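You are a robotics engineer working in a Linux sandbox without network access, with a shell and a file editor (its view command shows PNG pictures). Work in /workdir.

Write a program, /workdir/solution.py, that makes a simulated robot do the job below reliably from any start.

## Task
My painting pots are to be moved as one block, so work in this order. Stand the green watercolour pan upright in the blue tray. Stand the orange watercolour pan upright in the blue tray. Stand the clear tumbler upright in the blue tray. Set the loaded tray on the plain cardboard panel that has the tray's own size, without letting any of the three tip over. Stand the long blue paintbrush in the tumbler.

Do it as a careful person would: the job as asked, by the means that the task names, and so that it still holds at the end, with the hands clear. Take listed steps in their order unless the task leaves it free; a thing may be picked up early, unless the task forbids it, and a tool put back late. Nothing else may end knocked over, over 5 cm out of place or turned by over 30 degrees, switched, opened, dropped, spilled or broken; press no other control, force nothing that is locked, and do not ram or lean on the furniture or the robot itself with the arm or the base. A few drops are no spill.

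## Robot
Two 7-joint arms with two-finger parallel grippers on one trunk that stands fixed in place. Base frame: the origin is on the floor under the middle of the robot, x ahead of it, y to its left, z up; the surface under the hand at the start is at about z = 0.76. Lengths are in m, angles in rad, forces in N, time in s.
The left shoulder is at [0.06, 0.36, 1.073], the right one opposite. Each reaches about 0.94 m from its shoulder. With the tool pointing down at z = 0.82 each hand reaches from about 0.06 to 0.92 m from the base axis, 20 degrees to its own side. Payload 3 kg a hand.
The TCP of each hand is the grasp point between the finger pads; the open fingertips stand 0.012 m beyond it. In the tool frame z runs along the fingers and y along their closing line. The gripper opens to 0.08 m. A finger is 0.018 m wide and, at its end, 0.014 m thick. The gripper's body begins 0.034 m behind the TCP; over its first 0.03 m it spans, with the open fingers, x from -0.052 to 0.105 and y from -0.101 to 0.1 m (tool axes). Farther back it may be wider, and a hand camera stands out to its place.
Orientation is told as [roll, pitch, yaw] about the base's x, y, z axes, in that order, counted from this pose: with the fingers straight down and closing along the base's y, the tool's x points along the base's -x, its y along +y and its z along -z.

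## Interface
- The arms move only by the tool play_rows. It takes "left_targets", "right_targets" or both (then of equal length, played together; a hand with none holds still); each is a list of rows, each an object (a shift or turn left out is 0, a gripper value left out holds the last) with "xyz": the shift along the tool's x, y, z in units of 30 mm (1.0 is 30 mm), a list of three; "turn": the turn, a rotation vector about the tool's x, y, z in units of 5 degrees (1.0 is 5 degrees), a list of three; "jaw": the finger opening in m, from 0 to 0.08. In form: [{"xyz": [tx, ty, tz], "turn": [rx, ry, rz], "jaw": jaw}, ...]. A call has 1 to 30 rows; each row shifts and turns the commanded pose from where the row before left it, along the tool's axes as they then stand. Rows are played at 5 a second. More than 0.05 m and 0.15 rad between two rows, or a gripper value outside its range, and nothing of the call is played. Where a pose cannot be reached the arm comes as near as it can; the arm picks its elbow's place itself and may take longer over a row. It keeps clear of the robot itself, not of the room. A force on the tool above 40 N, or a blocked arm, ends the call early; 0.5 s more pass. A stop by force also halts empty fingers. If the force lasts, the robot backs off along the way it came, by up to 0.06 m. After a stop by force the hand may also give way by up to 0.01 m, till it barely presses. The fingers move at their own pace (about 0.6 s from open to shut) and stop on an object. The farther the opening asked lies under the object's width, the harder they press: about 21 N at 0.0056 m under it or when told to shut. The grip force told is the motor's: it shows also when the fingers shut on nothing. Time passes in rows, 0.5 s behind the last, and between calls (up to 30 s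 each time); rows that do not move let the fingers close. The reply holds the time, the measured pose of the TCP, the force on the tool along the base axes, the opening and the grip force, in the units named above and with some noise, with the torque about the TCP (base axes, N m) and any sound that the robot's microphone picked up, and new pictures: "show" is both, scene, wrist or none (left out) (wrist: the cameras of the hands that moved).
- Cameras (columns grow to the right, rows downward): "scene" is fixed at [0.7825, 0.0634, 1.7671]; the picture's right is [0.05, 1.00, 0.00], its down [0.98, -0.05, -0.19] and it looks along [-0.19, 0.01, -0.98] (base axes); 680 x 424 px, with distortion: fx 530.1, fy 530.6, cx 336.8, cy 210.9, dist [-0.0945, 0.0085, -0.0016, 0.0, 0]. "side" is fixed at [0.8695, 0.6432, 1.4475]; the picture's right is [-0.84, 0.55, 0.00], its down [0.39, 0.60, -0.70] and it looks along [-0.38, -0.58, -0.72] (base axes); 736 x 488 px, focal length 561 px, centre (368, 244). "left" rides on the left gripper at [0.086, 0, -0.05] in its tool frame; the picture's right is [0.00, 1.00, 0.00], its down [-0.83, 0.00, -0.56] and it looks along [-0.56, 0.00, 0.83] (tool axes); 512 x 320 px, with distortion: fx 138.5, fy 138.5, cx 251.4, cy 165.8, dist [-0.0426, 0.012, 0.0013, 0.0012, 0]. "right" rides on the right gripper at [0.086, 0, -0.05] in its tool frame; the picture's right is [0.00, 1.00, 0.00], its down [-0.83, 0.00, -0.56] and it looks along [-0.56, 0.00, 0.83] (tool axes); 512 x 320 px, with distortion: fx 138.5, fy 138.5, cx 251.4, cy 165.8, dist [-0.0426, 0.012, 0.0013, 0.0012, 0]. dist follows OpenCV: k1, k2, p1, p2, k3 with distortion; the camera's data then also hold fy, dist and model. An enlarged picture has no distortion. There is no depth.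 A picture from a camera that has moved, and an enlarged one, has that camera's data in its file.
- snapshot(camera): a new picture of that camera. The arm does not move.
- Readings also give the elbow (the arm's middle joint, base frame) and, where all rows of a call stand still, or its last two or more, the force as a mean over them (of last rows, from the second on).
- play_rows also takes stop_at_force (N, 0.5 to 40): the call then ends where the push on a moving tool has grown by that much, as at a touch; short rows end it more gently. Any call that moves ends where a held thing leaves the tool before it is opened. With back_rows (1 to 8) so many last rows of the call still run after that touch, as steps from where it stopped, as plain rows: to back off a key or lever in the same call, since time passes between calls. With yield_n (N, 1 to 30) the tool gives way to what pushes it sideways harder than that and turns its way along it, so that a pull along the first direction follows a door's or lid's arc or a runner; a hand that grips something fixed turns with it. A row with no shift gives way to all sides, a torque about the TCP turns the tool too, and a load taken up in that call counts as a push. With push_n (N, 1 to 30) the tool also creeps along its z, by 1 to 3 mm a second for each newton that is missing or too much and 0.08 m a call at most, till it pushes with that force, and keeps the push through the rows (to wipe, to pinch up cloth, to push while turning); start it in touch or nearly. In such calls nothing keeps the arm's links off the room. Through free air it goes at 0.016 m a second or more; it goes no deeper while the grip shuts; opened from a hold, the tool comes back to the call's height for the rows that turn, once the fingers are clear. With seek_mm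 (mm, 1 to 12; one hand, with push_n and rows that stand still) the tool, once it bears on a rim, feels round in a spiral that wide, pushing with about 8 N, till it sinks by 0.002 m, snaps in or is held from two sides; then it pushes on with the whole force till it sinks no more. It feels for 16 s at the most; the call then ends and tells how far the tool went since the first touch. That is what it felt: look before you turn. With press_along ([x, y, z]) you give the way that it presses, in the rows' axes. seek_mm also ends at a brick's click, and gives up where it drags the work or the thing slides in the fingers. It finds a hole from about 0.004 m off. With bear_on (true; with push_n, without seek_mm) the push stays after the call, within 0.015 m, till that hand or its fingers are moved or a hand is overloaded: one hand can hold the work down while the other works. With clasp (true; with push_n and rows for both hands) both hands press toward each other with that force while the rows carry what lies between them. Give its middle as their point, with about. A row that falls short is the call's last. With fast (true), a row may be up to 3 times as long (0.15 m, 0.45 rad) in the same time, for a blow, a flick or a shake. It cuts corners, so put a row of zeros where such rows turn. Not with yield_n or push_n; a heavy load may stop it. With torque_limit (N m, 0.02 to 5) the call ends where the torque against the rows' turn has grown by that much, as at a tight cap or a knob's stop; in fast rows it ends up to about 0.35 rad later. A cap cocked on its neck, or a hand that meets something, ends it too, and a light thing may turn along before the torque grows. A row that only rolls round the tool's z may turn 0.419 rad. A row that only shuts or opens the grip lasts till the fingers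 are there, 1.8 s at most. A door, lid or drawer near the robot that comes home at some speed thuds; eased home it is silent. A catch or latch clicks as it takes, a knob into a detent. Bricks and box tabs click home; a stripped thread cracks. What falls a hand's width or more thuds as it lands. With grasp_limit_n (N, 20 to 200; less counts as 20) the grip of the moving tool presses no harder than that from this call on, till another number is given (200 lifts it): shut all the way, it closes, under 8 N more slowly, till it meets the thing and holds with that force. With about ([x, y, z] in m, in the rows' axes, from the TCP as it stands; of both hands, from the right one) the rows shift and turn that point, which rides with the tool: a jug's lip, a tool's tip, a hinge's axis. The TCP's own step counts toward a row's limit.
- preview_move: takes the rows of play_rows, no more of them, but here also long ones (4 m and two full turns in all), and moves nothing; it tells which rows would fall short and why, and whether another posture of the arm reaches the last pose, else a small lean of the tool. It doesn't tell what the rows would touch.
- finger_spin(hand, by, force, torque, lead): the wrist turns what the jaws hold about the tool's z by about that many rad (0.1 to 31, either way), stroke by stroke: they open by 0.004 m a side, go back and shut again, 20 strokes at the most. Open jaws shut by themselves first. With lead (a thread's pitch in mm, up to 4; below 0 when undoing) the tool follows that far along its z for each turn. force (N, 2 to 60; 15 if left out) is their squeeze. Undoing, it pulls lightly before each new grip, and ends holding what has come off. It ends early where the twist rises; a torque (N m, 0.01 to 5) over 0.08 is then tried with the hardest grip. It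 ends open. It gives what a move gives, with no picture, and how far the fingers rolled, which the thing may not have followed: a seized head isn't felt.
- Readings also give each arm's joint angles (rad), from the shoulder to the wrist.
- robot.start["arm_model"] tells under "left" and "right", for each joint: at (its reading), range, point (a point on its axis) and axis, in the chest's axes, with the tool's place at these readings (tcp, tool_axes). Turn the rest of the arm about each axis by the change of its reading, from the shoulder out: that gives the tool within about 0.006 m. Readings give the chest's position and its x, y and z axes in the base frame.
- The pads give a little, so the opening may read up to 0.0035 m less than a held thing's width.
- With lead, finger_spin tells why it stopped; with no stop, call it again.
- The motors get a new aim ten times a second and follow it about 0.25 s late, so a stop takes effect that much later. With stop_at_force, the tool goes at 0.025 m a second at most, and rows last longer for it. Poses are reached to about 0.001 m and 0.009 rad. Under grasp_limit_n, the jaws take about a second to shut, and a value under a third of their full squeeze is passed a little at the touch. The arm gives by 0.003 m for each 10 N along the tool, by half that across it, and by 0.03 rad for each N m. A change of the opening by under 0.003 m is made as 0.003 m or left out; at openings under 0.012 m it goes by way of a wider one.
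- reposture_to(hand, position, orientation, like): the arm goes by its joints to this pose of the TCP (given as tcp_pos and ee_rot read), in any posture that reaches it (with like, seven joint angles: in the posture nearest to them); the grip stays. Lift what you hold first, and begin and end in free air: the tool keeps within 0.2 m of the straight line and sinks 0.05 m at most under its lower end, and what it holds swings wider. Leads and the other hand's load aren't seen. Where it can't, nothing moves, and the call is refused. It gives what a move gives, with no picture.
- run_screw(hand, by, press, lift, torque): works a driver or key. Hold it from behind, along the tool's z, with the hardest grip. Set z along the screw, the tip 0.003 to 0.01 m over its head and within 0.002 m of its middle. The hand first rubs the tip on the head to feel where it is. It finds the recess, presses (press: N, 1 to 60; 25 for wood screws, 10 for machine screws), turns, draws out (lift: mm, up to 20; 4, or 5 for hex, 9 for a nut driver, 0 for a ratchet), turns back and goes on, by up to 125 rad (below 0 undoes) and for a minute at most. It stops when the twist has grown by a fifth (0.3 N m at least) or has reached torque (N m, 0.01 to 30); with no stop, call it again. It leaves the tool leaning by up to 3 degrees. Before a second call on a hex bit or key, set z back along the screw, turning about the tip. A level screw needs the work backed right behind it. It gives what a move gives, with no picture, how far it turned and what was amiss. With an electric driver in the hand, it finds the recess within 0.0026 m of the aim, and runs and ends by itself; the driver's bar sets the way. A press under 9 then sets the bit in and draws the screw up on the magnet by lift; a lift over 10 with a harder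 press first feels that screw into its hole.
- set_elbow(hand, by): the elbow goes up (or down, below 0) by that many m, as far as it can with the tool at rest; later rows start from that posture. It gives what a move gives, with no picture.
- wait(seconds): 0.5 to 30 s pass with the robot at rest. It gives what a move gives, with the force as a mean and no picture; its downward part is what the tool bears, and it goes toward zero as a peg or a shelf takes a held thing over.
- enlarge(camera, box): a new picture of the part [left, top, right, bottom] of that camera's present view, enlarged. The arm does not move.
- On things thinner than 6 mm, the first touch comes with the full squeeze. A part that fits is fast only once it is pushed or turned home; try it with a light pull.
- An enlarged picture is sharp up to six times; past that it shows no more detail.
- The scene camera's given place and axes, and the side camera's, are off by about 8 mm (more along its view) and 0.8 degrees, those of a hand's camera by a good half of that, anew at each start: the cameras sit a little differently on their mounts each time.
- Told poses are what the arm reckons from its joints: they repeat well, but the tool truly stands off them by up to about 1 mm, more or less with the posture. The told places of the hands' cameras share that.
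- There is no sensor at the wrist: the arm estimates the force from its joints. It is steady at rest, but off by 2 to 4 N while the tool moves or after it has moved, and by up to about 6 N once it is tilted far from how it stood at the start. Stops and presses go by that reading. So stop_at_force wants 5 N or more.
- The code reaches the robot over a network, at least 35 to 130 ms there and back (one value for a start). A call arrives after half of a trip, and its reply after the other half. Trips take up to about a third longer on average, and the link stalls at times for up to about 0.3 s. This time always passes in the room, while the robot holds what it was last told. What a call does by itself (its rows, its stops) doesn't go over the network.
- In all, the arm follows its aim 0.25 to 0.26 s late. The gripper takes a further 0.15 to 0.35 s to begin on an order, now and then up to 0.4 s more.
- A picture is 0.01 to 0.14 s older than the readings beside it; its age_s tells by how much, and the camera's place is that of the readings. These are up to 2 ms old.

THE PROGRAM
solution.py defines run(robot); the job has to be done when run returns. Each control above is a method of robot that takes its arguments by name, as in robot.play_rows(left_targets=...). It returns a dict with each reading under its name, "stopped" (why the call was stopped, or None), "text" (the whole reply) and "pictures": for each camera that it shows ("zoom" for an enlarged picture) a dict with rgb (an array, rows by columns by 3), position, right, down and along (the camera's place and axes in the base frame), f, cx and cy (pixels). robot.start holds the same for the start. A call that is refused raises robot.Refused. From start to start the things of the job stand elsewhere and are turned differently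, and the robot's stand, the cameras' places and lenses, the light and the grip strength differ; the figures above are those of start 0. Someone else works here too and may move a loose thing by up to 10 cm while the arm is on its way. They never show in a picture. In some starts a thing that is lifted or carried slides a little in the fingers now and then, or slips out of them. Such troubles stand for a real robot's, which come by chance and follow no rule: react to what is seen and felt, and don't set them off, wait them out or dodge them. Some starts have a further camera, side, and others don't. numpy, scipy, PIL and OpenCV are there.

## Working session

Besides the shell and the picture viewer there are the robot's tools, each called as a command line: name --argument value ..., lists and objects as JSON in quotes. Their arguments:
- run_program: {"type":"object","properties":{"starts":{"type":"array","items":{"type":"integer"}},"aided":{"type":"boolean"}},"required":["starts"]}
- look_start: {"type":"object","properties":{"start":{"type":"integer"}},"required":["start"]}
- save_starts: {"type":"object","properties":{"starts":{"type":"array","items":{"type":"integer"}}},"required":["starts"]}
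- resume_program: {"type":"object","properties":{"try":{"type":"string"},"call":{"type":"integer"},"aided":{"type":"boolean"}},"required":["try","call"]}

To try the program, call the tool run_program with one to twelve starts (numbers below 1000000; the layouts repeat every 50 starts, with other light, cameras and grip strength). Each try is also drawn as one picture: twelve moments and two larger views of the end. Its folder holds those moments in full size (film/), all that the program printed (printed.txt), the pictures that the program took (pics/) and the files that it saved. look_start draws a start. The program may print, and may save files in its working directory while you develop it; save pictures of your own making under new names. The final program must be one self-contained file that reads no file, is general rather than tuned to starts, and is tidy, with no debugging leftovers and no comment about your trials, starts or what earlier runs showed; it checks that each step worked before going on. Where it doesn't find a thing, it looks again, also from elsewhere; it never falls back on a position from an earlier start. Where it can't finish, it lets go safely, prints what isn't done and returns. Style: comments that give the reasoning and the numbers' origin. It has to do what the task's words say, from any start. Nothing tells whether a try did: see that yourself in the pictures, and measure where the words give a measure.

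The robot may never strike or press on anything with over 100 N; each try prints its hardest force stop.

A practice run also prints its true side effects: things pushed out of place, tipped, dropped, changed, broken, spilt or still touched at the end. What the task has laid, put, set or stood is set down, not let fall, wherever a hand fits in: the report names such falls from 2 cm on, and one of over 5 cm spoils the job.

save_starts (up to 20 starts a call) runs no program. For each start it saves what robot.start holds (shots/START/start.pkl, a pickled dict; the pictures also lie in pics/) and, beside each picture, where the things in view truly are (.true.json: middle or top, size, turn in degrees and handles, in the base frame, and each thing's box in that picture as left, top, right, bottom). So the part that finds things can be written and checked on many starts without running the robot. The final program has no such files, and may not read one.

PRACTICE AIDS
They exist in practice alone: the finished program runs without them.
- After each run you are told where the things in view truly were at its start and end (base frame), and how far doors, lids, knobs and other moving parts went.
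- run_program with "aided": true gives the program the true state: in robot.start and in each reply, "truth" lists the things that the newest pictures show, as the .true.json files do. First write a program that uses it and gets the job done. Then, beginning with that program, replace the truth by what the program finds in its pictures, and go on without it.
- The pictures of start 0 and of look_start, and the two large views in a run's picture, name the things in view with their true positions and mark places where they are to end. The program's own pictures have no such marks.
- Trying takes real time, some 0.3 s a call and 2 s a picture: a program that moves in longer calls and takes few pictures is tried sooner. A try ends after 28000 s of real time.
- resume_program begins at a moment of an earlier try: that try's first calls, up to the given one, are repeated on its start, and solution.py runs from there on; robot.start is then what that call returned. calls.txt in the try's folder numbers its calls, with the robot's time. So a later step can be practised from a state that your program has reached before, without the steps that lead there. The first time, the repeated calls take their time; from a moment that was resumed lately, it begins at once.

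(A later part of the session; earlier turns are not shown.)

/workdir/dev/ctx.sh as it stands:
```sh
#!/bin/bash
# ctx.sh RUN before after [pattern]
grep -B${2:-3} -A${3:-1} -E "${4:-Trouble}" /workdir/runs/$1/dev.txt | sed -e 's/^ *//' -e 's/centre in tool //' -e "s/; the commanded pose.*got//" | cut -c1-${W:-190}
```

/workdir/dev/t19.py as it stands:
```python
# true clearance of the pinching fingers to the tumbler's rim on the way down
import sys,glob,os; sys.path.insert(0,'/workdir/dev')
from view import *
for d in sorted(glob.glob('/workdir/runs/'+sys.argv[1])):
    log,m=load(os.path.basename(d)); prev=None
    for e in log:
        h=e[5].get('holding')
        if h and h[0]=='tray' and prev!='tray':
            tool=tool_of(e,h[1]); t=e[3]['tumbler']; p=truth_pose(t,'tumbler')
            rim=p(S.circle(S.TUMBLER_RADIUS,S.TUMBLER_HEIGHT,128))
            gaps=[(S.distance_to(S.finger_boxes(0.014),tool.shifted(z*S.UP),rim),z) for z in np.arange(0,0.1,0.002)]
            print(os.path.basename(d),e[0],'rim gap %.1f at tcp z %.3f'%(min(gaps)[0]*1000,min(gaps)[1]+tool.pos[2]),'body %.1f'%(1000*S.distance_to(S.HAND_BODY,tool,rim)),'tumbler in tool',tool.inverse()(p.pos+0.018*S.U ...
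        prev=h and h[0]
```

run_program --starts '[112,113,114,115,116,117,118,119,120,121,122,123]' --aided true

```text
start 112: the program ran to its end; ended at 320 s after 220 calls; force stops 0; side effects: none; picture: runs/018_start112/film.png
truly, at the start (base frame, m): green watercolour pan middle [0.688, 0.344, 0.769], turned 90.0 degrees; parts tray top [0.676, 0.084, 0.764], turned 1.0 degrees; orange watercolour pan middle [0.593, 0.376, 0.769], turned 83.0 degrees; tumbler middle [0.62, -0.147, 0.802], turned -53.0 degrees; parts tray middle [0.676, 0.084, 0.775], turned 1.0 degrees; cardboard panel top [0.708, -0.469, 0.763], turned -136.0 degrees; art brush middle [0.567, 0.071, 0.765], turned 94.0 degrees; water glass top [0.62, -0.147, 0.772], turned -53.0 degrees; cardboard panel middle [0.708, -0.469, 0.761], turned -136.0 degrees; glue rod middle [0.877, -0.295, 0.763], turned -92.0 degrees; glue rod middle [0.879, -0.32, 0.763], turned -89.0 degrees; short craft stick middle [0.905, -0.215, 0.761], turned 0.0 degrees; short bamboo peg middle [0.9, -0.245, 0.762], turned -8.0 degrees; sanding block middle [0.845, -0.47, 0.775], turned -88.0 degrees; springy stick end middle [0.919, -0.215, 0.761], turned to -0.0 degrees (shut 0.0, open 12.0); cardboard trimming middle [0.828, -0.02, 0.761], turned -82.0 degrees
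truly, at the end (base frame, m): green watercolour pan middle [0.743, -0.441, 0.776], turned -57.0 degrees; parts tray top [0.707, -0.469, 0.767], turned -137.0 degrees; orange watercolour pan middle [0.696, -0.45, 0.776], turned -56.0 degrees; tumbler middle [0.691, -0.504, 0.809], turned 171.0 degrees; parts tray middle [0.707, -0.469, 0.778], turned -137.0 degrees; cardboard panel top [0.708, -0.469, 0.763], turned -136.0 degrees; art brush middle [0.703, -0.468, 0.873], turned 72.0 degrees; water glass top [0.691, -0.504, 0.779], turned 171.0 degrees; cardboard panel middle [0.708, -0.469, 0.761], turned -136.0 degrees
truly, parts that move: springy stick end turns from 0 (shut) to 12 (open) degrees: -0 at the start, -0 to -0 on the way, -0 at the end; front note roller turns from 0 (shut) to 360 (open) degrees: 0 at the start, 0 to 0 on the way, 0 at the end; glue gun switch slides from 0 (shut) to 7 (open) mm: -0 at the start, -0 to -0 on the way, -0 at the end; glue gun trigger slides from 0 (shut) to 9 (open) mm: -0 at the start, -0 to -0 on the way, -0 at the end
Trouble: the green pan has left the fingers
Trouble (small slide noted) tray
Trouble: the brush has left the fingers
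Done.
END calls 220 pics 93 clock 320.1 cpu 40

start 113: the program ran to its end; ended at 240 s after 152 calls; force stops 0; side effects: none; picture: runs/018_start113/film.png
truly, at the start (base frame, m): green watercolour pan middle [0.607, 0.322, 0.769], turned -82.0 degrees; parts tray top [0.652, 0.134, 0.764], turned 177.0 degrees; orange watercolour pan middle [0.553, 0.253, 0.769], turned 1.0 degrees; tumbler middle [0.647, -0.213, 0.802], turned -54.0 degrees; parts tray middle [0.652, 0.134, 0.775], turned 177.0 degrees; cardboard panel top [0.508, -0.358, 0.763], turned -85.0 degrees; art brush middle [0.557, -0.093, 0.765], turned -101.0 degrees; water glass top [0.647, -0.213, 0.772], turned -54.0 degrees; cardboard panel middle [0.508, -0.358, 0.761], turned -85.0 degrees; glue rod middle [0.777, -0.295, 0.763], turned -92.0 degrees; short craft stick middle [0.805, -0.215, 0.761], turned 0.0 degrees; glue rod middle [0.779, -0.32, 0.763], turned -89.0 degrees; short bamboo peg middle [0.8, -0.245, 0.762], turned -8.0 degrees; springy stick end middle [0.819, -0.215, 0.761], turned to -0.0 degrees (shut 0.0, open 12.0); glue rod middle [0.878, -0.415, 0.844], turned 86.0 degrees; cardboard cash card middle [0.75, 0.285, 0.761], turned -95.0 degrees
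truly, at the end (base frame, m): green watercolour pan middle [0.527, -0.351, 0.776], turned -167.0 degrees; parts tray top [0.508, -0.36, 0.767], turned 95.0 degrees; orange watercolour pan middle [0.5, -0.316, 0.776], turned -84.0 degrees; tumbler middle [0.498, -0.399, 0.809], turned -140.0 degrees; parts tray middle [0.508, -0.36, 0.778], turned 95.0 degrees; cardboard panel top [0.508, -0.358, 0.763], turned -85.0 degrees; art brush middle [0.485, -0.435, 0.873], turned -106.0 degrees; water glass top [0.498, -0.399, 0.779], turned -140.0 degrees; cardboard panel middle [0.508, -0.358, 0.761], turned -85.0 degrees
truly, parts that move: springy stick end turns from 0 (shut) to 12 (open) degrees: -0 at the start, -0 to -0 on the way, -0 at the end; confirm push button slides from 0 (shut) to 2 (open) mm: -0 at the start, -0 to -0 on the way, -0 at the end; glue gun switch slides from 0 (shut) to 7 (open) mm: -0 at the start, -0 to -0 on the way, -0 at the end
Trouble (small slide noted) tumbler
Done.
END calls 152 pics 68 clock 240.1 cpu 37

start 114: the program ran to its end; ended at 241 s after 155 calls; force stops 0; side effects: none; picture: runs/018_start114/film.png
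truly, at the start (base frame, m): green watercolour pan middle [0.598, 0.29, 0.769], turned -90.0 degrees; parts tray top [0.611, 0.109, 0.764], turned 123.0 degrees; orange watercolour pan middle [0.639, 0.381, 0.769], turned 178.0 degrees; tumbler middle [0.653, -0.042, 0.802], turned 108.0 degrees; parts tray middle [0.611, 0.109, 0.775], turned 123.0 degrees; cardboard panel top [0.534, -0.215, 0.763], turned -133.0 degrees; art brush middle [0.477, 0.178, 0.765], turned 89.0 degrees; water glass top [0.653, -0.042, 0.772], turned 108.0 degrees; cardboard panel middle [0.534, -0.215, 0.761], turned -133.0 degrees; short craft stick middle [0.805, -0.215, 0.761], turned 0.0 degrees; glue rod middle [0.777, -0.295, 0.763], turned -92.0 degrees; short bamboo peg middle [0.8, -0.245, 0.762], turned -8.0 degrees; glue rod middle [0.779, -0.32, 0.763], turned -89.0 degrees; springy stick end middle [0.819, -0.215, 0.761], turned to -0.0 degrees (shut 0.0, open 12.0); cardboard trimming middle [0.728, -0.02, 0.761], turned -82.0 degrees; glue rod middle [0.877, -0.416, 0.844], turned 86.0 degrees
truly, at the end (base frame, m): green watercolour pan middle [0.566, -0.186, 0.776], turned 16.0 degrees; parts tray top [0.533, -0.217, 0.767], turned -133.0 degrees; orange watercolour pan middle [0.52, -0.198, 0.776], turned -76.0 degrees; tumbler middle [0.516, -0.252, 0.809], turned -146.0 degrees; parts tray middle [0.533, -0.217, 0.778], turned -133.0 degrees; cardboard panel top [0.534, -0.215, 0.763], turned -133.0 degrees; art brush middle [0.552, -0.266, 0.873], turned -19.0 degrees; water glass top [0.516, -0.252, 0.779], turned -146.0 degrees; cardboard panel middle [0.534, -0.215, 0.761], turned -133.0 degrees
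truly, parts that move: springy stick end turns from 0 (shut) to 12 (open) degrees: -0 at the start, -0 to -0 on the way, -0 at the end; confirm push button slides from 0 (shut) to 2 (open) mm: -0 at the start, -0 to -0 on the way, -0 at the end; front note roller turns from 0 (shut) to 360 (open) degrees: 0 at the start, 0 to 0 on the way, 0 at the end; note flap turns from 0 (shut) to 140 (open) degrees: -0 at the start, -0 to -0 on the way, -0 at the end
Done.
END calls 155 pics 66 clock 241.4 cpu 41

start 115: the program ran to its end; ended at 268 s after 177 calls; force stops 0; side effects: none; picture: runs/018_start115/film.png
truly, at the start (base frame, m): green watercolour pan middle [0.6, 0.419, 0.769], turned -96.0 degrees; parts tray top [0.74, 0.05, 0.764], turned 0.0 degrees; orange watercolour pan middle [0.701, 0.208, 0.769], turned 2.0 degrees; tumbler middle [0.687, -0.075, 0.802], turned -119.0 degrees; parts tray middle [0.74, 0.05, 0.775], turned 0.0 degrees; cardboard panel top [0.676, -0.262, 0.763], turned -59.0 degrees; art brush middle [0.593, -0.038, 0.765], turned 104.0 degrees; water glass top [0.687, -0.075, 0.772], turned -119.0 degrees; cardboard panel middle [0.676, -0.262, 0.761], turned -59.0 degrees
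truly, at the end (base frame, m): green watercolour pan middle [0.655, -0.223, 0.776], turned -151.0 degrees; parts tray top [0.676, -0.261, 0.767], turned -60.0 degrees; orange watercolour pan middle [0.657, -0.27, 0.776], turned -54.0 degrees; tumbler middle [0.704, -0.291, 0.809], turned -176.0 degrees; parts tray middle [0.676, -0.261, 0.778], turned -60.0 degrees; cardboard panel top [0.676, -0.262, 0.763], turned -59.0 degrees; art brush middle [0.693, -0.254, 0.873], turned 107.0 degrees; water glass top [0.704, -0.291, 0.779], turned -176.0 degrees
truly, parts that move: springy stick end turns from 0 (shut) to 12 (open) degrees: -0 at the start, -0 to -0 on the way, -0 at the end
Trouble: the tray has slid far
Done.
END calls 177 pics 77 clock 268.1 cpu 43

start 116: the program ran to its end; ended at 278 s after 181 calls; force stops 0; side effects: none; picture: runs/018_start116/film.png
truly, at the start (base frame, m): green watercolour pan middle [0.564, 0.292, 0.769], turned 175.0 degrees; parts tray top [0.698, 0.066, 0.764], turned 109.0 degrees; orange watercolour pan middle [0.666, 0.189, 0.769], turned 96.0 degrees; tumbler middle [0.573, -0.17, 0.802], turned 51.0 degrees; parts tray middle [0.698, 0.066, 0.775], turned 109.0 degrees; cardboard panel top [0.615, -0.436, 0.763], turned 82.0 degrees; art brush middle [0.583, 0.007, 0.765], turned 84.0 degrees; water glass top [0.573, -0.17, 0.772], turned 51.0 degrees; cardboard panel middle [0.615, -0.436, 0.761], turned 82.0 degrees; cardboard trimming middle [0.778, -0.07, 0.761], turned -82.0 degrees; cardboard cash card middle [0.8, 0.235, 0.761], turned -95.0 degrees; cardboard strip middle [0.805, 0.34, 0.761], turned -2.0 degrees
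truly, at the end (base frame, m): green watercolour pan middle [0.635, -0.445, 0.776], turned 149.0 degrees; parts tray top [0.615, -0.436, 0.767], turned 83.0 degrees; orange watercolour pan middle [0.606, -0.481, 0.776], turned 67.0 degrees; tumbler middle [0.606, -0.399, 0.809], turned 26.0 degrees; parts tray middle [0.615, -0.436, 0.778], turned 83.0 degrees; cardboard panel top [0.615, -0.436, 0.763], turned 82.0 degrees; art brush middle [0.626, -0.432, 0.873], turned -60.0 degrees; water glass top [0.606, -0.399, 0.779], turned 26.0 degrees; cardboard panel middle [0.615, -0.436, 0.761], turned 82.0 degrees
truly, parts that move: front note roller turns from 0 (shut) to 360 (open) degrees: 0 at the start, 0 to 0 on the way, 0 at the end; springy stick end turns from 0 (shut) to 12 (open) degrees: -0 at the start, -0 to -0 on the way, -0 at the end; confirm push button slides from 0 (shut) to 2 (open) mm: -0 at the start, -0 to -0 on the way, -0 at the end; glue gun trigger slides from 0 (shut) to 9 (open) mm: -0 at the start, -0 to -0 on the way, -0 at the end; glue gun switch slides from 0 (shut) to 7 (open) mm: -0 at the start, -0 to -0 on the way, -0 at the end
Done.
END calls 181 pics 76 clock 277.9 cpu 30

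start 117: the program ran to its end; ended at 300 s after 190 calls; force stops 0; side effects: none; picture: runs/018_start117/film.png
truly, at the start (base frame, m): green watercolour pan middle [0.714, 0.358, 0.769], turned 169.0 degrees; parts tray top [0.648, 0.1, 0.764], turned 91.0 degrees; orange watercolour pan middle [0.58, 0.28, 0.769], turned -90.0 degrees; tumbler middle [0.662, -0.18, 0.802], turned 37.0 degrees; parts tray middle [0.648, 0.1, 0.775], turned 91.0 degrees; cardboard panel top [0.581, -0.321, 0.763], turned -173.0 degrees; art brush middle [0.529, 0.0, 0.765], turned -114.0 degrees; water glass top [0.662, -0.18, 0.772], turned 37.0 degrees; cardboard panel middle [0.581, -0.321, 0.761], turned -173.0 degrees; short craft stick middle [0.855, -0.215, 0.761], turned 0.0 degrees; glue rod middle [0.827, -0.295, 0.763], turned -92.0 degrees; short bamboo peg middle [0.85, -0.245, 0.762], turned -8.0 degrees; glue rod middle [0.829, -0.32, 0.763], turned -89.0 degrees; cardboard trimming middle [0.778, -0.02, 0.761], turned -82.0 degrees; springy stick end middle [0.869, -0.215, 0.761], turned to -0.0 degrees (shut 0.0, open 12.0); cardboard cash card middle [0.8, 0.285, 0.761], turned -95.0 degrees
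truly, at the end (base frame, m): green watercolour pan middle [0.538, -0.33, 0.776], turned 86.0 degrees; parts tray top [0.582, -0.321, 0.767], turned 7.0 degrees; orange watercolour pan middle [0.574, -0.302, 0.776], turned -179.0 degrees; tumbler middle [0.622, -0.331, 0.809], turned -52.0 degrees; parts tray middle [0.582, -0.321, 0.778], turned 7.0 degrees; cardboard panel top [0.581, -0.321, 0.763], turned -173.0 degrees; art brush middle [0.614, -0.369, 0.872], turned -104.0 degrees; water glass top [0.622, -0.331, 0.779], turned -52.0 degrees; cardboard panel middle [0.581, -0.321, 0.761], turned -173.0 degrees
truly, parts that move: springy stick end turns from 0 (shut) to 12 (open) degrees: -0 at the start, -0 to -0 on the way, -0 at the end; front note roller turns from 0 (shut) to 360 (open) degrees: 0 at the start, 0 to 0 on the way, 0 at the end; note flap turns from 0 (shut) to 140 (open) degrees: -0 at the start, -0 to -0 on the way, -0 at the end
      [176] UNSEEN SLIDE brush [-0.1  0.8 -0.1] tilt 37
      [178] UNSEEN SLIDE brush [ 0.1 -0.1 -0.5] tilt 38
      [181] UNSEEN SLIDE brush [-0.1 -0.4 -0.5] tilt 5
      [184] UNSEEN SLIDE brush [-0.1  0.2 -0.6] tilt 5
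Done.
END calls 190 pics 81 clock 300.0 cpu 34

start 118: the program ran to its end; ended at 315 s after 211 calls; force stops 0; side effects: none; picture: runs/018_start118/film.png
truly, at the start (base frame, m): green watercolour pan middle [0.666, 0.284, 0.769], turned -94.0 degrees; parts tray top [0.653, 0.052, 0.764], turned -76.0 degrees; orange watercolour pan middle [0.58, 0.252, 0.769], turned -6.0 degrees; tumbler middle [0.66, -0.095, 0.802], turned -32.0 degrees; parts tray middle [0.653, 0.052, 0.775], turned -76.0 degrees; cardboard panel top [0.613, -0.429, 0.763], turned -60.0 degrees; art brush middle [0.536, 0.004, 0.765], turned 107.0 degrees; water glass top [0.66, -0.095, 0.772], turned -32.0 degrees; cardboard panel middle [0.613, -0.429, 0.761], turned -60.0 degrees; cardboard cash card middle [0.8, 0.235, 0.761], turned -95.0 degrees; cardboard strip middle [0.805, 0.34, 0.761], turned -2.0 degrees; cardboard cash card middle [0.815, 0.125, 0.761], turned -82.0 degrees; glue rod middle [0.827, -0.345, 0.763], turned -92.0 degrees; short craft stick middle [0.855, -0.265, 0.761], turned 0.0 degrees; glue rod middle [0.829, -0.37, 0.763], turned -89.0 degrees; short bamboo peg middle [0.85, -0.295, 0.762], turned -8.0 degrees
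truly, at the end (base frame, m): green watercolour pan middle [0.632, -0.468, 0.776], turned -85.0 degrees; parts tray top [0.614, -0.43, 0.767], turned -59.0 degrees; orange watercolour pan middle [0.632, -0.421, 0.776], turned 3.0 degrees; tumbler middle [0.586, -0.398, 0.809], turned -20.0 degrees; parts tray middle [0.614, -0.43, 0.778], turned -59.0 degrees; cardboard panel top [0.613, -0.429, 0.763], turned -60.0 degrees; art brush middle [0.569, -0.364, 0.873], turned 119.0 degrees; water glass top [0.586, -0.398, 0.779], turned -20.0 degrees; cardboard panel middle [0.613, -0.429, 0.761], turned -60.0 degrees
truly, parts that move: front note roller turns from 0 (shut) to 360 (open) degrees: 0 at the start, 0 to 0 on the way, 0 at the end; springy stick end turns from 0 (shut) to 12 (open) degrees: -0 at the start, -0 to -0 on the way, -0 at the end; glue gun switch slides from 0 (shut) to 7 (open) mm: -0 at the start, -0 to -0 on the way, -0 at the end; glue gun trigger slides from 0 (shut) to 9 (open) mm: -0 at the start, -0 to -0 on the way, -0 at the end
Trouble: the tumbler has left the fingers
Trouble: the tray has slid far
Trouble (small slide noted) tray
Done.
END calls 211 pics 84 clock 315.1 cpu 33

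start 119: the program ran to its end; ended at 251 s after 163 calls; force stops 0; side effects: none; picture: runs/018_start119/film.png
truly, at the start (base frame, m): green watercolour pan middle [0.72, 0.256, 0.769], turned 81.0 degrees; parts tray top [0.68, 0.133, 0.764], turned -86.0 degrees; orange watercolour pan middle [0.629, 0.272, 0.769], turned -88.0 degrees; tumbler middle [0.65, -0.179, 0.802], turned 57.0 degrees; parts tray middle [0.68, 0.133, 0.775], turned -86.0 degrees; cardboard panel top [0.623, -0.424, 0.763], turned 163.0 degrees; art brush middle [0.536, -0.103, 0.765], turned 105.0 degrees; water glass top [0.65, -0.179, 0.772], turned 57.0 degrees; cardboard panel middle [0.623, -0.424, 0.761], turned 163.0 degrees; cardboard trimming middle [0.778, -0.07, 0.761], turned -82.0 degrees; cardboard cash card middle [0.8, 0.235, 0.761], turned -95.0 degrees; short craft stick middle [0.855, -0.265, 0.761], turned 0.0 degrees; cardboard cash card middle [0.815, 0.125, 0.761], turned -82.0 degrees; glue rod middle [0.827, -0.345, 0.763], turned -92.0 degrees; short bamboo peg middle [0.85, -0.295, 0.762], turned -8.0 degrees; glue rod middle [0.829, -0.37, 0.763], turned -89.0 degrees
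truly, at the end (base frame, m): green watercolour pan middle [0.665, -0.441, 0.776], turned 149.0 degrees; parts tray top [0.622, -0.424, 0.767], turned -17.0 degrees; orange watercolour pan middle [0.634, -0.404, 0.776], turned -33.0 degrees; tumbler middle [0.584, -0.425, 0.809], turned 113.0 degrees; parts tray middle [0.622, -0.424, 0.778], turned -17.0 degrees; cardboard panel top [0.623, -0.424, 0.763], turned 163.0 degrees; art brush middle [0.57, -0.39, 0.873], turned 109.0 degrees; water glass top [0.584, -0.425, 0.779], turned 113.0 degrees; cardboard panel middle [0.623, -0.424, 0.761], turned 163.0 degrees
truly, parts that move: front note roller turns from 0 (shut) to 360 (open) degrees: 0 at the start, 0 to 0 on the way, 0 at the end; springy stick end turns from 0 (shut) to 12 (open) degrees: -0 at the start, -0 to -0 on the way, -0 at the end; note flap turns from 0 (shut) to 140 (open) degrees: -0 at the start, -0 to -0 on the way, -0 at the end; confirm push button slides from 0 (shut) to 2 (open) mm: -0 at the start, -0 to -0 on the way, -0 at the end; glue gun trigger slides from 0 (shut) to 9 (open) mm: -0 at the start, -0 to -0 on the way, -0 at the end
Done.
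END calls 163 pics 72 clock 251.4 cpu 57

start 120: the program ran to its end; ended at 274 s after 188 calls; force stops 0; side effects: none; picture: runs/018_start120/film.png
truly, at the start (base frame, m): green watercolour pan middle [0.57, 0.491, 0.769], turned 8.0 degrees; parts tray top [0.636, 0.197, 0.764], turned -96.0 degrees; orange watercolour pan middle [0.507, 0.35, 0.769], turned 0.0 degrees; tumbler middle [0.62, -0.041, 0.802], turned -157.0 degrees; parts tray middle [0.636, 0.197, 0.775], turned -96.0 degrees; cardboard panel top [0.586, -0.232, 0.763], turned -24.0 degrees; art brush middle [0.49, -0.046, 0.765], turned 60.0 degrees; water glass top [0.62, -0.041, 0.772], turned -157.0 degrees; cardboard panel middle [0.586, -0.232, 0.761], turned -24.0 degrees; cardboard trimming middle [0.728, 0.03, 0.761], turned -82.0 degrees; cardboard cash card middle [0.75, 0.335, 0.761], turned -95.0 degrees; cardboard strip middle [0.755, 0.44, 0.761], turned -2.0 degrees; cardboard trimming middle [0.735, 0.105, 0.761], turned -102.0 degrees; cardboard cash card middle [0.765, 0.225, 0.761], turned -82.0 degrees; short craft stick middle [0.805, -0.165, 0.761], turned 0.0 degrees; card banknote middle [0.755, 0.555, 0.76], turned -86.0 degrees
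truly, at the end (base frame, m): green watercolour pan middle [0.543, -0.219, 0.776], turned -101.0 degrees; parts tray top [0.587, -0.234, 0.767], turned 156.0 degrees; orange watercolour pan middle [0.589, -0.214, 0.776], turned -107.0 degrees; tumbler middle [0.613, -0.261, 0.809], turned 95.0 degrees; parts tray middle [0.587, -0.234, 0.778], turned 156.0 degrees; cardboard panel top [0.586, -0.232, 0.763], turned -24.0 degrees; art brush middle [0.65, -0.271, 0.873], turned -14.0 degrees; water glass top [0.613, -0.261, 0.779], turned 95.0 degrees; cardboard panel middle [0.586, -0.232, 0.761], turned -24.0 degrees
truly, parts that move: confirm push button slides from 0 (shut) to 2 (open) mm: -0 at the start, -0 to -0 on the way, -0 at the end; springy stick end turns from 0 (shut) to 12 (open) degrees: -0 at the start, -0 to -0 on the way, -0 at the end; front note roller turns from 0 (shut) to 360 (open) degrees: 0 at the start, 0 to 0 on the way, 0 at the end
Trouble: the brush has slid
Done.
END calls 188 pics 85 clock 273.6 cpu 43

start 121: the program ran to its end; ended at 280 s after 178 calls; force stops 0; side effects: none; picture: runs/018_start121/film.png
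truly, at the start (base frame, m): green watercolour pan middle [0.691, 0.3, 0.769], turned -96.0 degrees; parts tray top [0.74, 0.073, 0.764], turned 173.0 degrees; orange watercolour pan middle [0.623, 0.172, 0.769], turned 179.0 degrees; tumbler middle [0.716, -0.146, 0.802], turned -62.0 degrees; parts tray middle [0.74, 0.073, 0.775], turned 173.0 degrees; cardboard panel top [0.691, -0.422, 0.763], turned -162.0 degrees; art brush middle [0.599, -0.084, 0.765], turned 98.0 degrees; water glass top [0.716, -0.146, 0.772], turned -62.0 degrees; cardboard panel middle [0.691, -0.422, 0.761], turned -162.0 degrees; cardboard trimming middle [0.828, -0.07, 0.761], turned -82.0 degrees; short craft stick middle [0.905, -0.265, 0.761], turned 0.0 degrees; cardboard cash card middle [0.85, 0.235, 0.761], turned -95.0 degrees; glue rod middle [0.877, -0.345, 0.763], turned -92.0 degrees; short bamboo peg middle [0.9, -0.295, 0.762], turned -8.0 degrees; cardboard strip middle [0.855, 0.34, 0.761], turned -2.0 degrees; glue rod middle [0.879, -0.37, 0.763], turned -89.0 degrees
truly, at the end (base frame, m): green watercolour pan middle [0.703, -0.438, 0.776], turned 121.0 degrees; parts tray top [0.691, -0.423, 0.767], turned 18.0 degrees; orange watercolour pan middle [0.732, -0.403, 0.776], turned 29.0 degrees; tumbler middle [0.649, -0.421, 0.809], turned 136.0 degrees; parts tray middle [0.691, -0.423, 0.778], turned 18.0 degrees; cardboard panel top [0.691, -0.422, 0.763], turned -162.0 degrees; art brush middle [0.645, -0.459, 0.873], turned -95.0 degrees; water glass top [0.649, -0.421, 0.779], turned 136.0 degrees; cardboard panel middle [0.691, -0.422, 0.761], turned -162.0 degrees
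truly, parts that move: springy stick end turns from 0 (shut) to 12 (open) degrees: -0 at the start, -0 to -0 on the way, -0 at the end; front note roller turns from 0 (shut) to 360 (open) degrees: 0 at the start, 0 to 0 on the way, 0 at the end; glue gun trigger slides from 0 (shut) to 9 (open) mm: -0 at the start, -0 to -0 on the way, -0 at the end
Done.
END calls 178 pics 78 clock 280.0 cpu 58

start 122: the program ran to its end; ended at 224 s after 144 calls; force stops 0; side effects: none; picture: runs/018_start122/film.png
truly, at the start (base frame, m): green watercolour pan middle [0.594, 0.229, 0.769], turned -90.0 degrees; parts tray top [0.603, 0.004, 0.764], turned -7.0 degrees; orange watercolour pan middle [0.66, 0.348, 0.769], turned 177.0 degrees; tumbler middle [0.57, -0.115, 0.802], turned 24.0 degrees; parts tray middle [0.603, 0.004, 0.775], turned -7.0 degrees; cardboard panel top [0.518, -0.324, 0.763], turned 34.0 degrees; art brush middle [0.466, 0.153, 0.765], turned -88.0 degrees; water glass top [0.57, -0.115, 0.772], turned 24.0 degrees; cardboard panel middle [0.518, -0.324, 0.761], turned 34.0 degrees; cardboard cash card middle [0.75, 0.285, 0.761], turned -95.0 degrees; cardboard cash card middle [0.765, 0.175, 0.761], turned -82.0 degrees; cardboard trimming middle [0.735, 0.055, 0.761], turned -102.0 degrees; cardboard trimming middle [0.77, 0.085, 0.761], turned -55.0 degrees; cardboard strip middle [0.755, 0.39, 0.761], turned -2.0 degrees; blank cardboard key middle [0.832, 0.148, 0.761], turned -98.0 degrees; glue rod middle [0.777, -0.295, 0.763], turned -92.0 degrees
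truly, at the end (base frame, m): green watercolour pan middle [0.555, -0.303, 0.776], turned -49.0 degrees; parts tray top [0.517, -0.325, 0.767], turned 34.0 degrees; orange watercolour pan middle [0.51, -0.306, 0.776], turned -137.0 degrees; tumbler middle [0.496, -0.356, 0.809], turned 71.0 degrees; parts tray middle [0.517, -0.325, 0.778], turned 34.0 degrees; cardboard panel top [0.518, -0.324, 0.763], turned 34.0 degrees; art brush middle [0.501, -0.394, 0.873], turned -85.0 degrees; water glass top [0.496, -0.356, 0.779], turned 71.0 degrees; cardboard panel middle [0.518, -0.324, 0.761], turned 34.0 degrees
truly, parts that move: front note roller turns from 0 (shut) to 360 (open) degrees: 0 at the start, 0 to 0 on the way, 0 at the end; confirm push button slides from 0 (shut) to 2 (open) mm: -0 at the start, -0 to -0 on the way, -0 at the end; springy stick end turns from 0 (shut) to 12 (open) degrees: -0 at the start, -0 to -0 on the way, -0 at the end; note flap turns from 0 (shut) to 140 (open) degrees: -0 at the start, -0 to -0 on the way, -0 at the end
Done.
END calls 144 pics 62 clock 224.1 cpu 34

start 123: the program ran to its end; ended at 220 s after 144 calls; force stops 0; side effects: none; picture: runs/018_start123/film.png
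truly, at the start (base frame, m): green watercolour pan middle [0.592, 0.476, 0.769], turned 2.0 degrees; parts tray top [0.594, -0.032, 0.764], turned 81.0 degrees; orange watercolour pan middle [0.581, 0.281, 0.769], turned -6.0 degrees; tumbler middle [0.649, -0.293, 0.802], turned 72.0 degrees; parts tray middle [0.594, -0.032, 0.775], turned 81.0 degrees; cardboard panel top [0.487, -0.376, 0.763], turned -92.0 degrees; art brush middle [0.488, -0.128, 0.765], turned -85.0 degrees; water glass top [0.649, -0.293, 0.772], turned 72.0 degrees; cardboard panel middle [0.487, -0.376, 0.761], turned -92.0 degrees; cardboard cash card middle [0.765, 0.175, 0.761], turned -82.0 degrees; cardboard trimming middle [0.735, 0.055, 0.761], turned -102.0 degrees; cardboard cash card middle [0.75, 0.285, 0.761], turned -95.0 degrees; cardboard trimming middle [0.77, 0.085, 0.761], turned -55.0 degrees; sanding block middle [0.745, -0.47, 0.775], turned -88.0 degrees; glue rod middle [0.779, -0.32, 0.763], turned -89.0 degrees; cardboard trimming middle [0.728, -0.02, 0.761], turned -82.0 degrees
truly, at the end (base frame, m): green watercolour pan middle [0.493, -0.332, 0.776], turned 5.0 degrees; parts tray top [0.487, -0.376, 0.767], turned 87.0 degrees; orange watercolour pan middle [0.467, -0.37, 0.776], turned -3.0 degrees; tumbler middle [0.499, -0.414, 0.809], turned 75.0 degrees; parts tray middle [0.487, -0.376, 0.778], turned 87.0 degrees; cardboard panel top [0.487, -0.376, 0.763], turned -92.0 degrees; art brush middle [0.5, -0.453, 0.873], turned -89.0 degrees; water glass top [0.499, -0.414, 0.779], turned 75.0 degrees; cardboard panel middle [0.487, -0.376, 0.761], turned -92.0 degrees
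truly, parts that move: confirm push button slides from 0 (shut) to 2 (open) mm: -0 at the start, -0 to -0 on the way, -0 at the end; springy stick end turns from 0 (shut) to 12 (open) degrees: -0 at the start, -0 to -0 on the way, -0 at the end
      [111] UNSEEN SLIDE tray [-0.3 -1.1 -3.8] tilt 3
Done.
END calls 144 pics 65 clock 220.2 cpu 30
```

```bash
cd /workdir; python3 dev/t19.py '018*' | cut -c1-70; for s in 112 118 120; do echo == $s; W=150 dev/ctx.sh 018_start$s 4 4; done; grep -l MISS runs/018*/dev.txt
```

```text
018_start112 135 rim gap 5.0 at tcp z 0.856 body 5.8 tumbler in tool [
018_start113 106 rim gap 52.7 at tcp z 0.856 body 24.0 tumbler in tool
018_start114 106 rim gap 46.1 at tcp z 0.856 body 21.1 tumbler in tool
018_start115 104 rim gap 3.4 at tcp z 0.856 body 5.8 tumbler in tool [
018_start115 132 rim gap 6.6 at tcp z 0.856 body 5.6 tumbler in tool [
018_start116 115 rim gap 4.1 at tcp z 0.855 body 5.6 tumbler in tool [
018_start117 109 rim gap 48.6 at tcp z 0.856 body 22.4 tumbler in tool
018_start118 121 rim gap 48.8 at tcp z 0.856 body 21.4 tumbler in tool
018_start118 150 rim gap 46.0 at tcp z 0.857 body 20.0 tumbler in tool
018_start119 111 rim gap 5.8 at tcp z 0.856 body 5.9 tumbler in tool [
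018_start120 120 rim gap 5.0 at tcp z 0.856 body 5.7 tumbler in tool [
018_start121 111 rim gap 7.2 at tcp z 0.856 body 6.0 tumbler in tool [
018_start122 102 rim gap 4.5 at tcp z 0.856 body 6.1 tumbler in tool [
018_start123 101 rim gap 52.2 at tcp z 0.856 body 23.9 tumbler in tool
== 112
[29] held green pan: [ 0.2  0.8 10.2] yaw 90.0 tilt 0 z [0.802, 0.821]
[29] t=77.9 follow slid=False at [0.688 0.343 0.822] gap 0.0425
[29] t=77.9 take green pan left cost 1.0 yaw 0.00,0.00->0.01,0.00 gap 0.0425
[30] t=80.2 STOPPED: stopped in row 8 (left hand): the held thing left the tool; the commanded pose is now the measured one {'left_tcp_pos': [0.6543, 
Trouble: the green pan has left the fingers
[32] t=83.5 release 
Now finding the green pan
[34] truth green pan: [0.688, 0.344, 0.812] 90.0 -> [0.663, 0.234, 0.769] 80.0 tilt 0
[36] t=84.5 look left green pan True err [0.1 0.5]
--
[146] truth green pan: [0.656, -0.178, 0.791] 9.0 -> [0.686, -0.277, 0.792] -18.0 tilt 8
[146] truth orange pan: [0.644, -0.224, 0.788] 9.0 -> [0.655, -0.313, 0.787] -17.0 tilt 8
[146] truth tumbler: [0.692, -0.254, 0.819] -124.0 -> [0.684, -0.363, 0.815] -150.0 tilt 8
[146] held tray: [ 5.4 47.7 13.6] yaw -97.0 tilt 8 z [0.763, 0.814]
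Trouble (small slide noted) tray
[146] t=217.9 follow slid=True at [ 0.725 -0.317  0.798] gap 0.0027
[148] held tray: [ 4.8 47.9 13.2] yaw -124.0 tilt 1 z [0.775, 0.807]
[148] t=221.8 follow slid=False at [ 0.742 -0.439  0.8  ] gap 0.0027
[151] held tray: [ 5.2 48.5 13.8] yaw -137.0 tilt 1 z [0.775, 0.807]
--
[190] held brush: [-15.6   0.7   8.5] yaw 120.0 tilt 1 z [0.785, 0.795]
[190] t=275.5 follow slid=False at [0.622 0.034 0.798] gap 0.0078
[190] t=275.5 take brush right cost 1.0 yaw -1.05,0.00->-1.83,1.13 gap 0.0078
[191] t=279.3 STOPPED: stopped in row 15 (right hand): the held thing left the tool; the commanded pose is now the measured one {'right_tcp_pos': [0.6
Trouble: the brush has left the fingers
[193] t=282.2 release 
Now finding the brush
[195] truth brush: [0.63, 0.021, 0.79] 120.0 -> [0.635, -0.179, 0.765] 105.0 tilt 0
[197] t=284.0 look right brush True err [0.3 0.2] 0.1deg
== 118
Now standing the tumbler in the tray
[69] t=122.9 look left tumbler True err [-0.8  0.5]
[77] held tumbler: [-1.1  0.3 24.1] yaw -31.0 tilt 0 z [0.76, 0.845]
[78] t=132.2 STOPPED: stopped in row 5 (left hand): the held thing left the tool; the commanded pose is now the measured one {'left_tcp_pos': [0.6591,
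Trouble: the tumbler has left the fingers
[80] t=135.1 release 
Now finding the tumbler
[83] truth tumbler: [0.66, -0.095, 0.802] -31.0 -> [0.65, -0.093, 0.802] -9.0 tilt 0
[83] t=144.5 look right tumbler True err [ 0.4 -0.4]
--
[125] held tray: [ 40.  -48.6  27. ] yaw -76.0 tilt 1 z [0.773, 0.805]
[125] t=198.5 follow slid=False at [0.713 0.017 0.797] gap 0.0027
[125] t=198.5 take tray right cost 4.5 yaw -1.32,0.42->-1.04,0.42 gap 0.0027
[128] held tray: [ 43.1 -48.5  46.9] yaw -71.0 tilt 0 z [0.76, 0.791]
Trouble: the tray has slid far
[131] t=207.8 release 
Now finding the tray
[133] truth green pan: [0.648, -0.135, 0.774] -96.0 -> [0.648, -0.132, 0.773] -95.0 tilt 0
[133] truth orange pan: [0.657, -0.09, 0.774] -8.0 -> [0.656, -0.087, 0.773] -8.0 tilt 0
--
[156] truth green pan: [0.647, -0.132, 0.789] -95.0 -> [0.639, -0.314, 0.79] -90.0 tilt 5
[156] truth orange pan: [0.656, -0.087, 0.788] -7.0 -> [0.643, -0.268, 0.787] -2.0 tilt 5
[156] truth tumbler: [0.614, -0.056, 0.821] -30.0 -> [0.598, -0.239, 0.816] -24.0 tilt 5
[156] held tray: [ 33.5 -48.4  28.3] yaw -64.0 tilt 5 z [0.766, 0.811]
Trouble (small slide noted) tray
[156] t=234.6 follow slid=True at [ 0.686 -0.291  0.8  ] gap 0.0027
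[159] held tray: [ 32.6 -48.1  27.5] yaw -60.0 tilt 1 z [0.775, 0.809]
[159] t=239.6 follow slid=False at [ 0.677 -0.442  0.801] gap 0.0027
[164] t=245.6 release 
== 120
[153] held brush: [-14.2   0.1   8.1] yaw 60.0 tilt 1 z [0.786, 0.796]
[153] t=217.2 follow slid=False at [ 0.497 -0.034  0.799] gap 0.0078
[153] t=217.2 take brush left cost 1.0 yaw -2.10,0.00->-3.40,1.13 gap 0.0078
[155] held brush: [-13.4   0.5  19.7] yaw 22.0 tilt 57 z [0.775, 0.97]
Trouble: the brush has slid
[157] t=230.0 STOPPED: stopped in row 7 (left hand): the force on the tool changed by as much as was asked {'left_tcp_pos': [0.4977, -0.033, 0.776], '
[159] t=233.5 release 
Now finding the brush
[161] truth brush: [0.505, -0.14, 0.872] 22.0 -> [0.491, -0.044, 0.765] 60.0 tilt 0
runs/018_start117/dev.txt
runs/018_start119/dev.txt
```

```bash
cd /workdir; for s in 117 119; do W=150 dev/ctx.sh 018_start$s 2 3 MISS; done; W=150 dev/ctx.sh 018_start117 3 1 UNSEEN | head -20
```

```text
[146] t=224.1 follow slid=False at [ 0.649 -0.229  0.995] gap 0.0077
[147] held brush: [-12.2   0.5  11.2] yaw -104.0 tilt 73 z [0.87, 1.088]
[147] MISS tumbler reach 0.015
[148] held brush: [-12.2   0.5  11.2] yaw -104.0 tilt 73 z [0.87, 1.088]
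[148] MISS tumbler reach 0.12
[148] t=224.1 look right tumbler False 
Trouble: the tumbler isn't where it should be
[152] t=240.6 release 
[100] t=174.3 look right panel True err [-0.9 -0.9] -0.5deg
[102] t=179.5 look right tray True err [ 0.4 -1.5] -0.0deg
[104] MISS brush reach 0.015
[105] MISS brush reach 0.12
[105] t=179.5 look right brush False 
[111] held tray: [ 9.7 48.6 12.1] yaw -86.0 tilt 0 z [0.76, 0.79]
[113] held tray: [ 9.5 48.  12.3] yaw -86.0 tilt 0 z [0.775, 0.806]
[135] t=209.3 look right brush True err [ 0.3 -0.2] -0.3deg
[141] held brush: [-13.9   0.3   8.5] yaw -114.0 tilt 1 z [0.76, 0.77]
[143] held brush: [-13.6   0.8  12.3] yaw -114.0 tilt 8 z [0.768, 0.807]
[143] UNSEEN SLIDE brush [-0.8  0.2 -3.5] tilt 8
[143] t=218.5 follow slid=False at [ 0.523 -0.013  0.799] gap 0.0077
[143] t=218.5 take brush right cost 0.7 yaw 1.13,0.00->1.31,1.13 gap 0.0077
[146] held brush: [-12.2   0.5  11.2] yaw -104.0 tilt 73 z [0.87, 1.088]
[146] UNSEEN SLIDE brush [-1.3 -2.6  0.4] tilt 8
[146] t=224.1 follow slid=False at [ 0.649 -0.229  0.995] gap 0.0077
--
[169] t=269.1 look right brush True err [-0.8 -0.5] 0.3deg
[170] t=269.1 look right tray False 
[176] held brush: [-14.8   0.3   8.9] yaw -104.0 tilt 37 z [0.758, 0.772]
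[176] UNSEEN SLIDE brush [-0.1  0.8 -0.1] tilt 37
[178] held brush: [-14.2  -0.1   9.3] yaw -104.0 tilt 38 z [0.782, 0.796]
[178] UNSEEN SLIDE brush [ 0.1 -0.1 -0.5] tilt 38
[178] t=278.4 follow slid=False at [ 0.568 -0.091  0.798] gap 0.0077
[178] t=278.4 take brush right cost 0.7 yaw 1.36,0.00->1.31,1.13 gap 0.0077
[181] held brush: [-14.5  -0.    9.3] yaw -107.0 tilt 70 z [0.873, 1.083]
[181] UNSEEN SLIDE brush [-0.1 -0.4 -0.5] tilt 5
```

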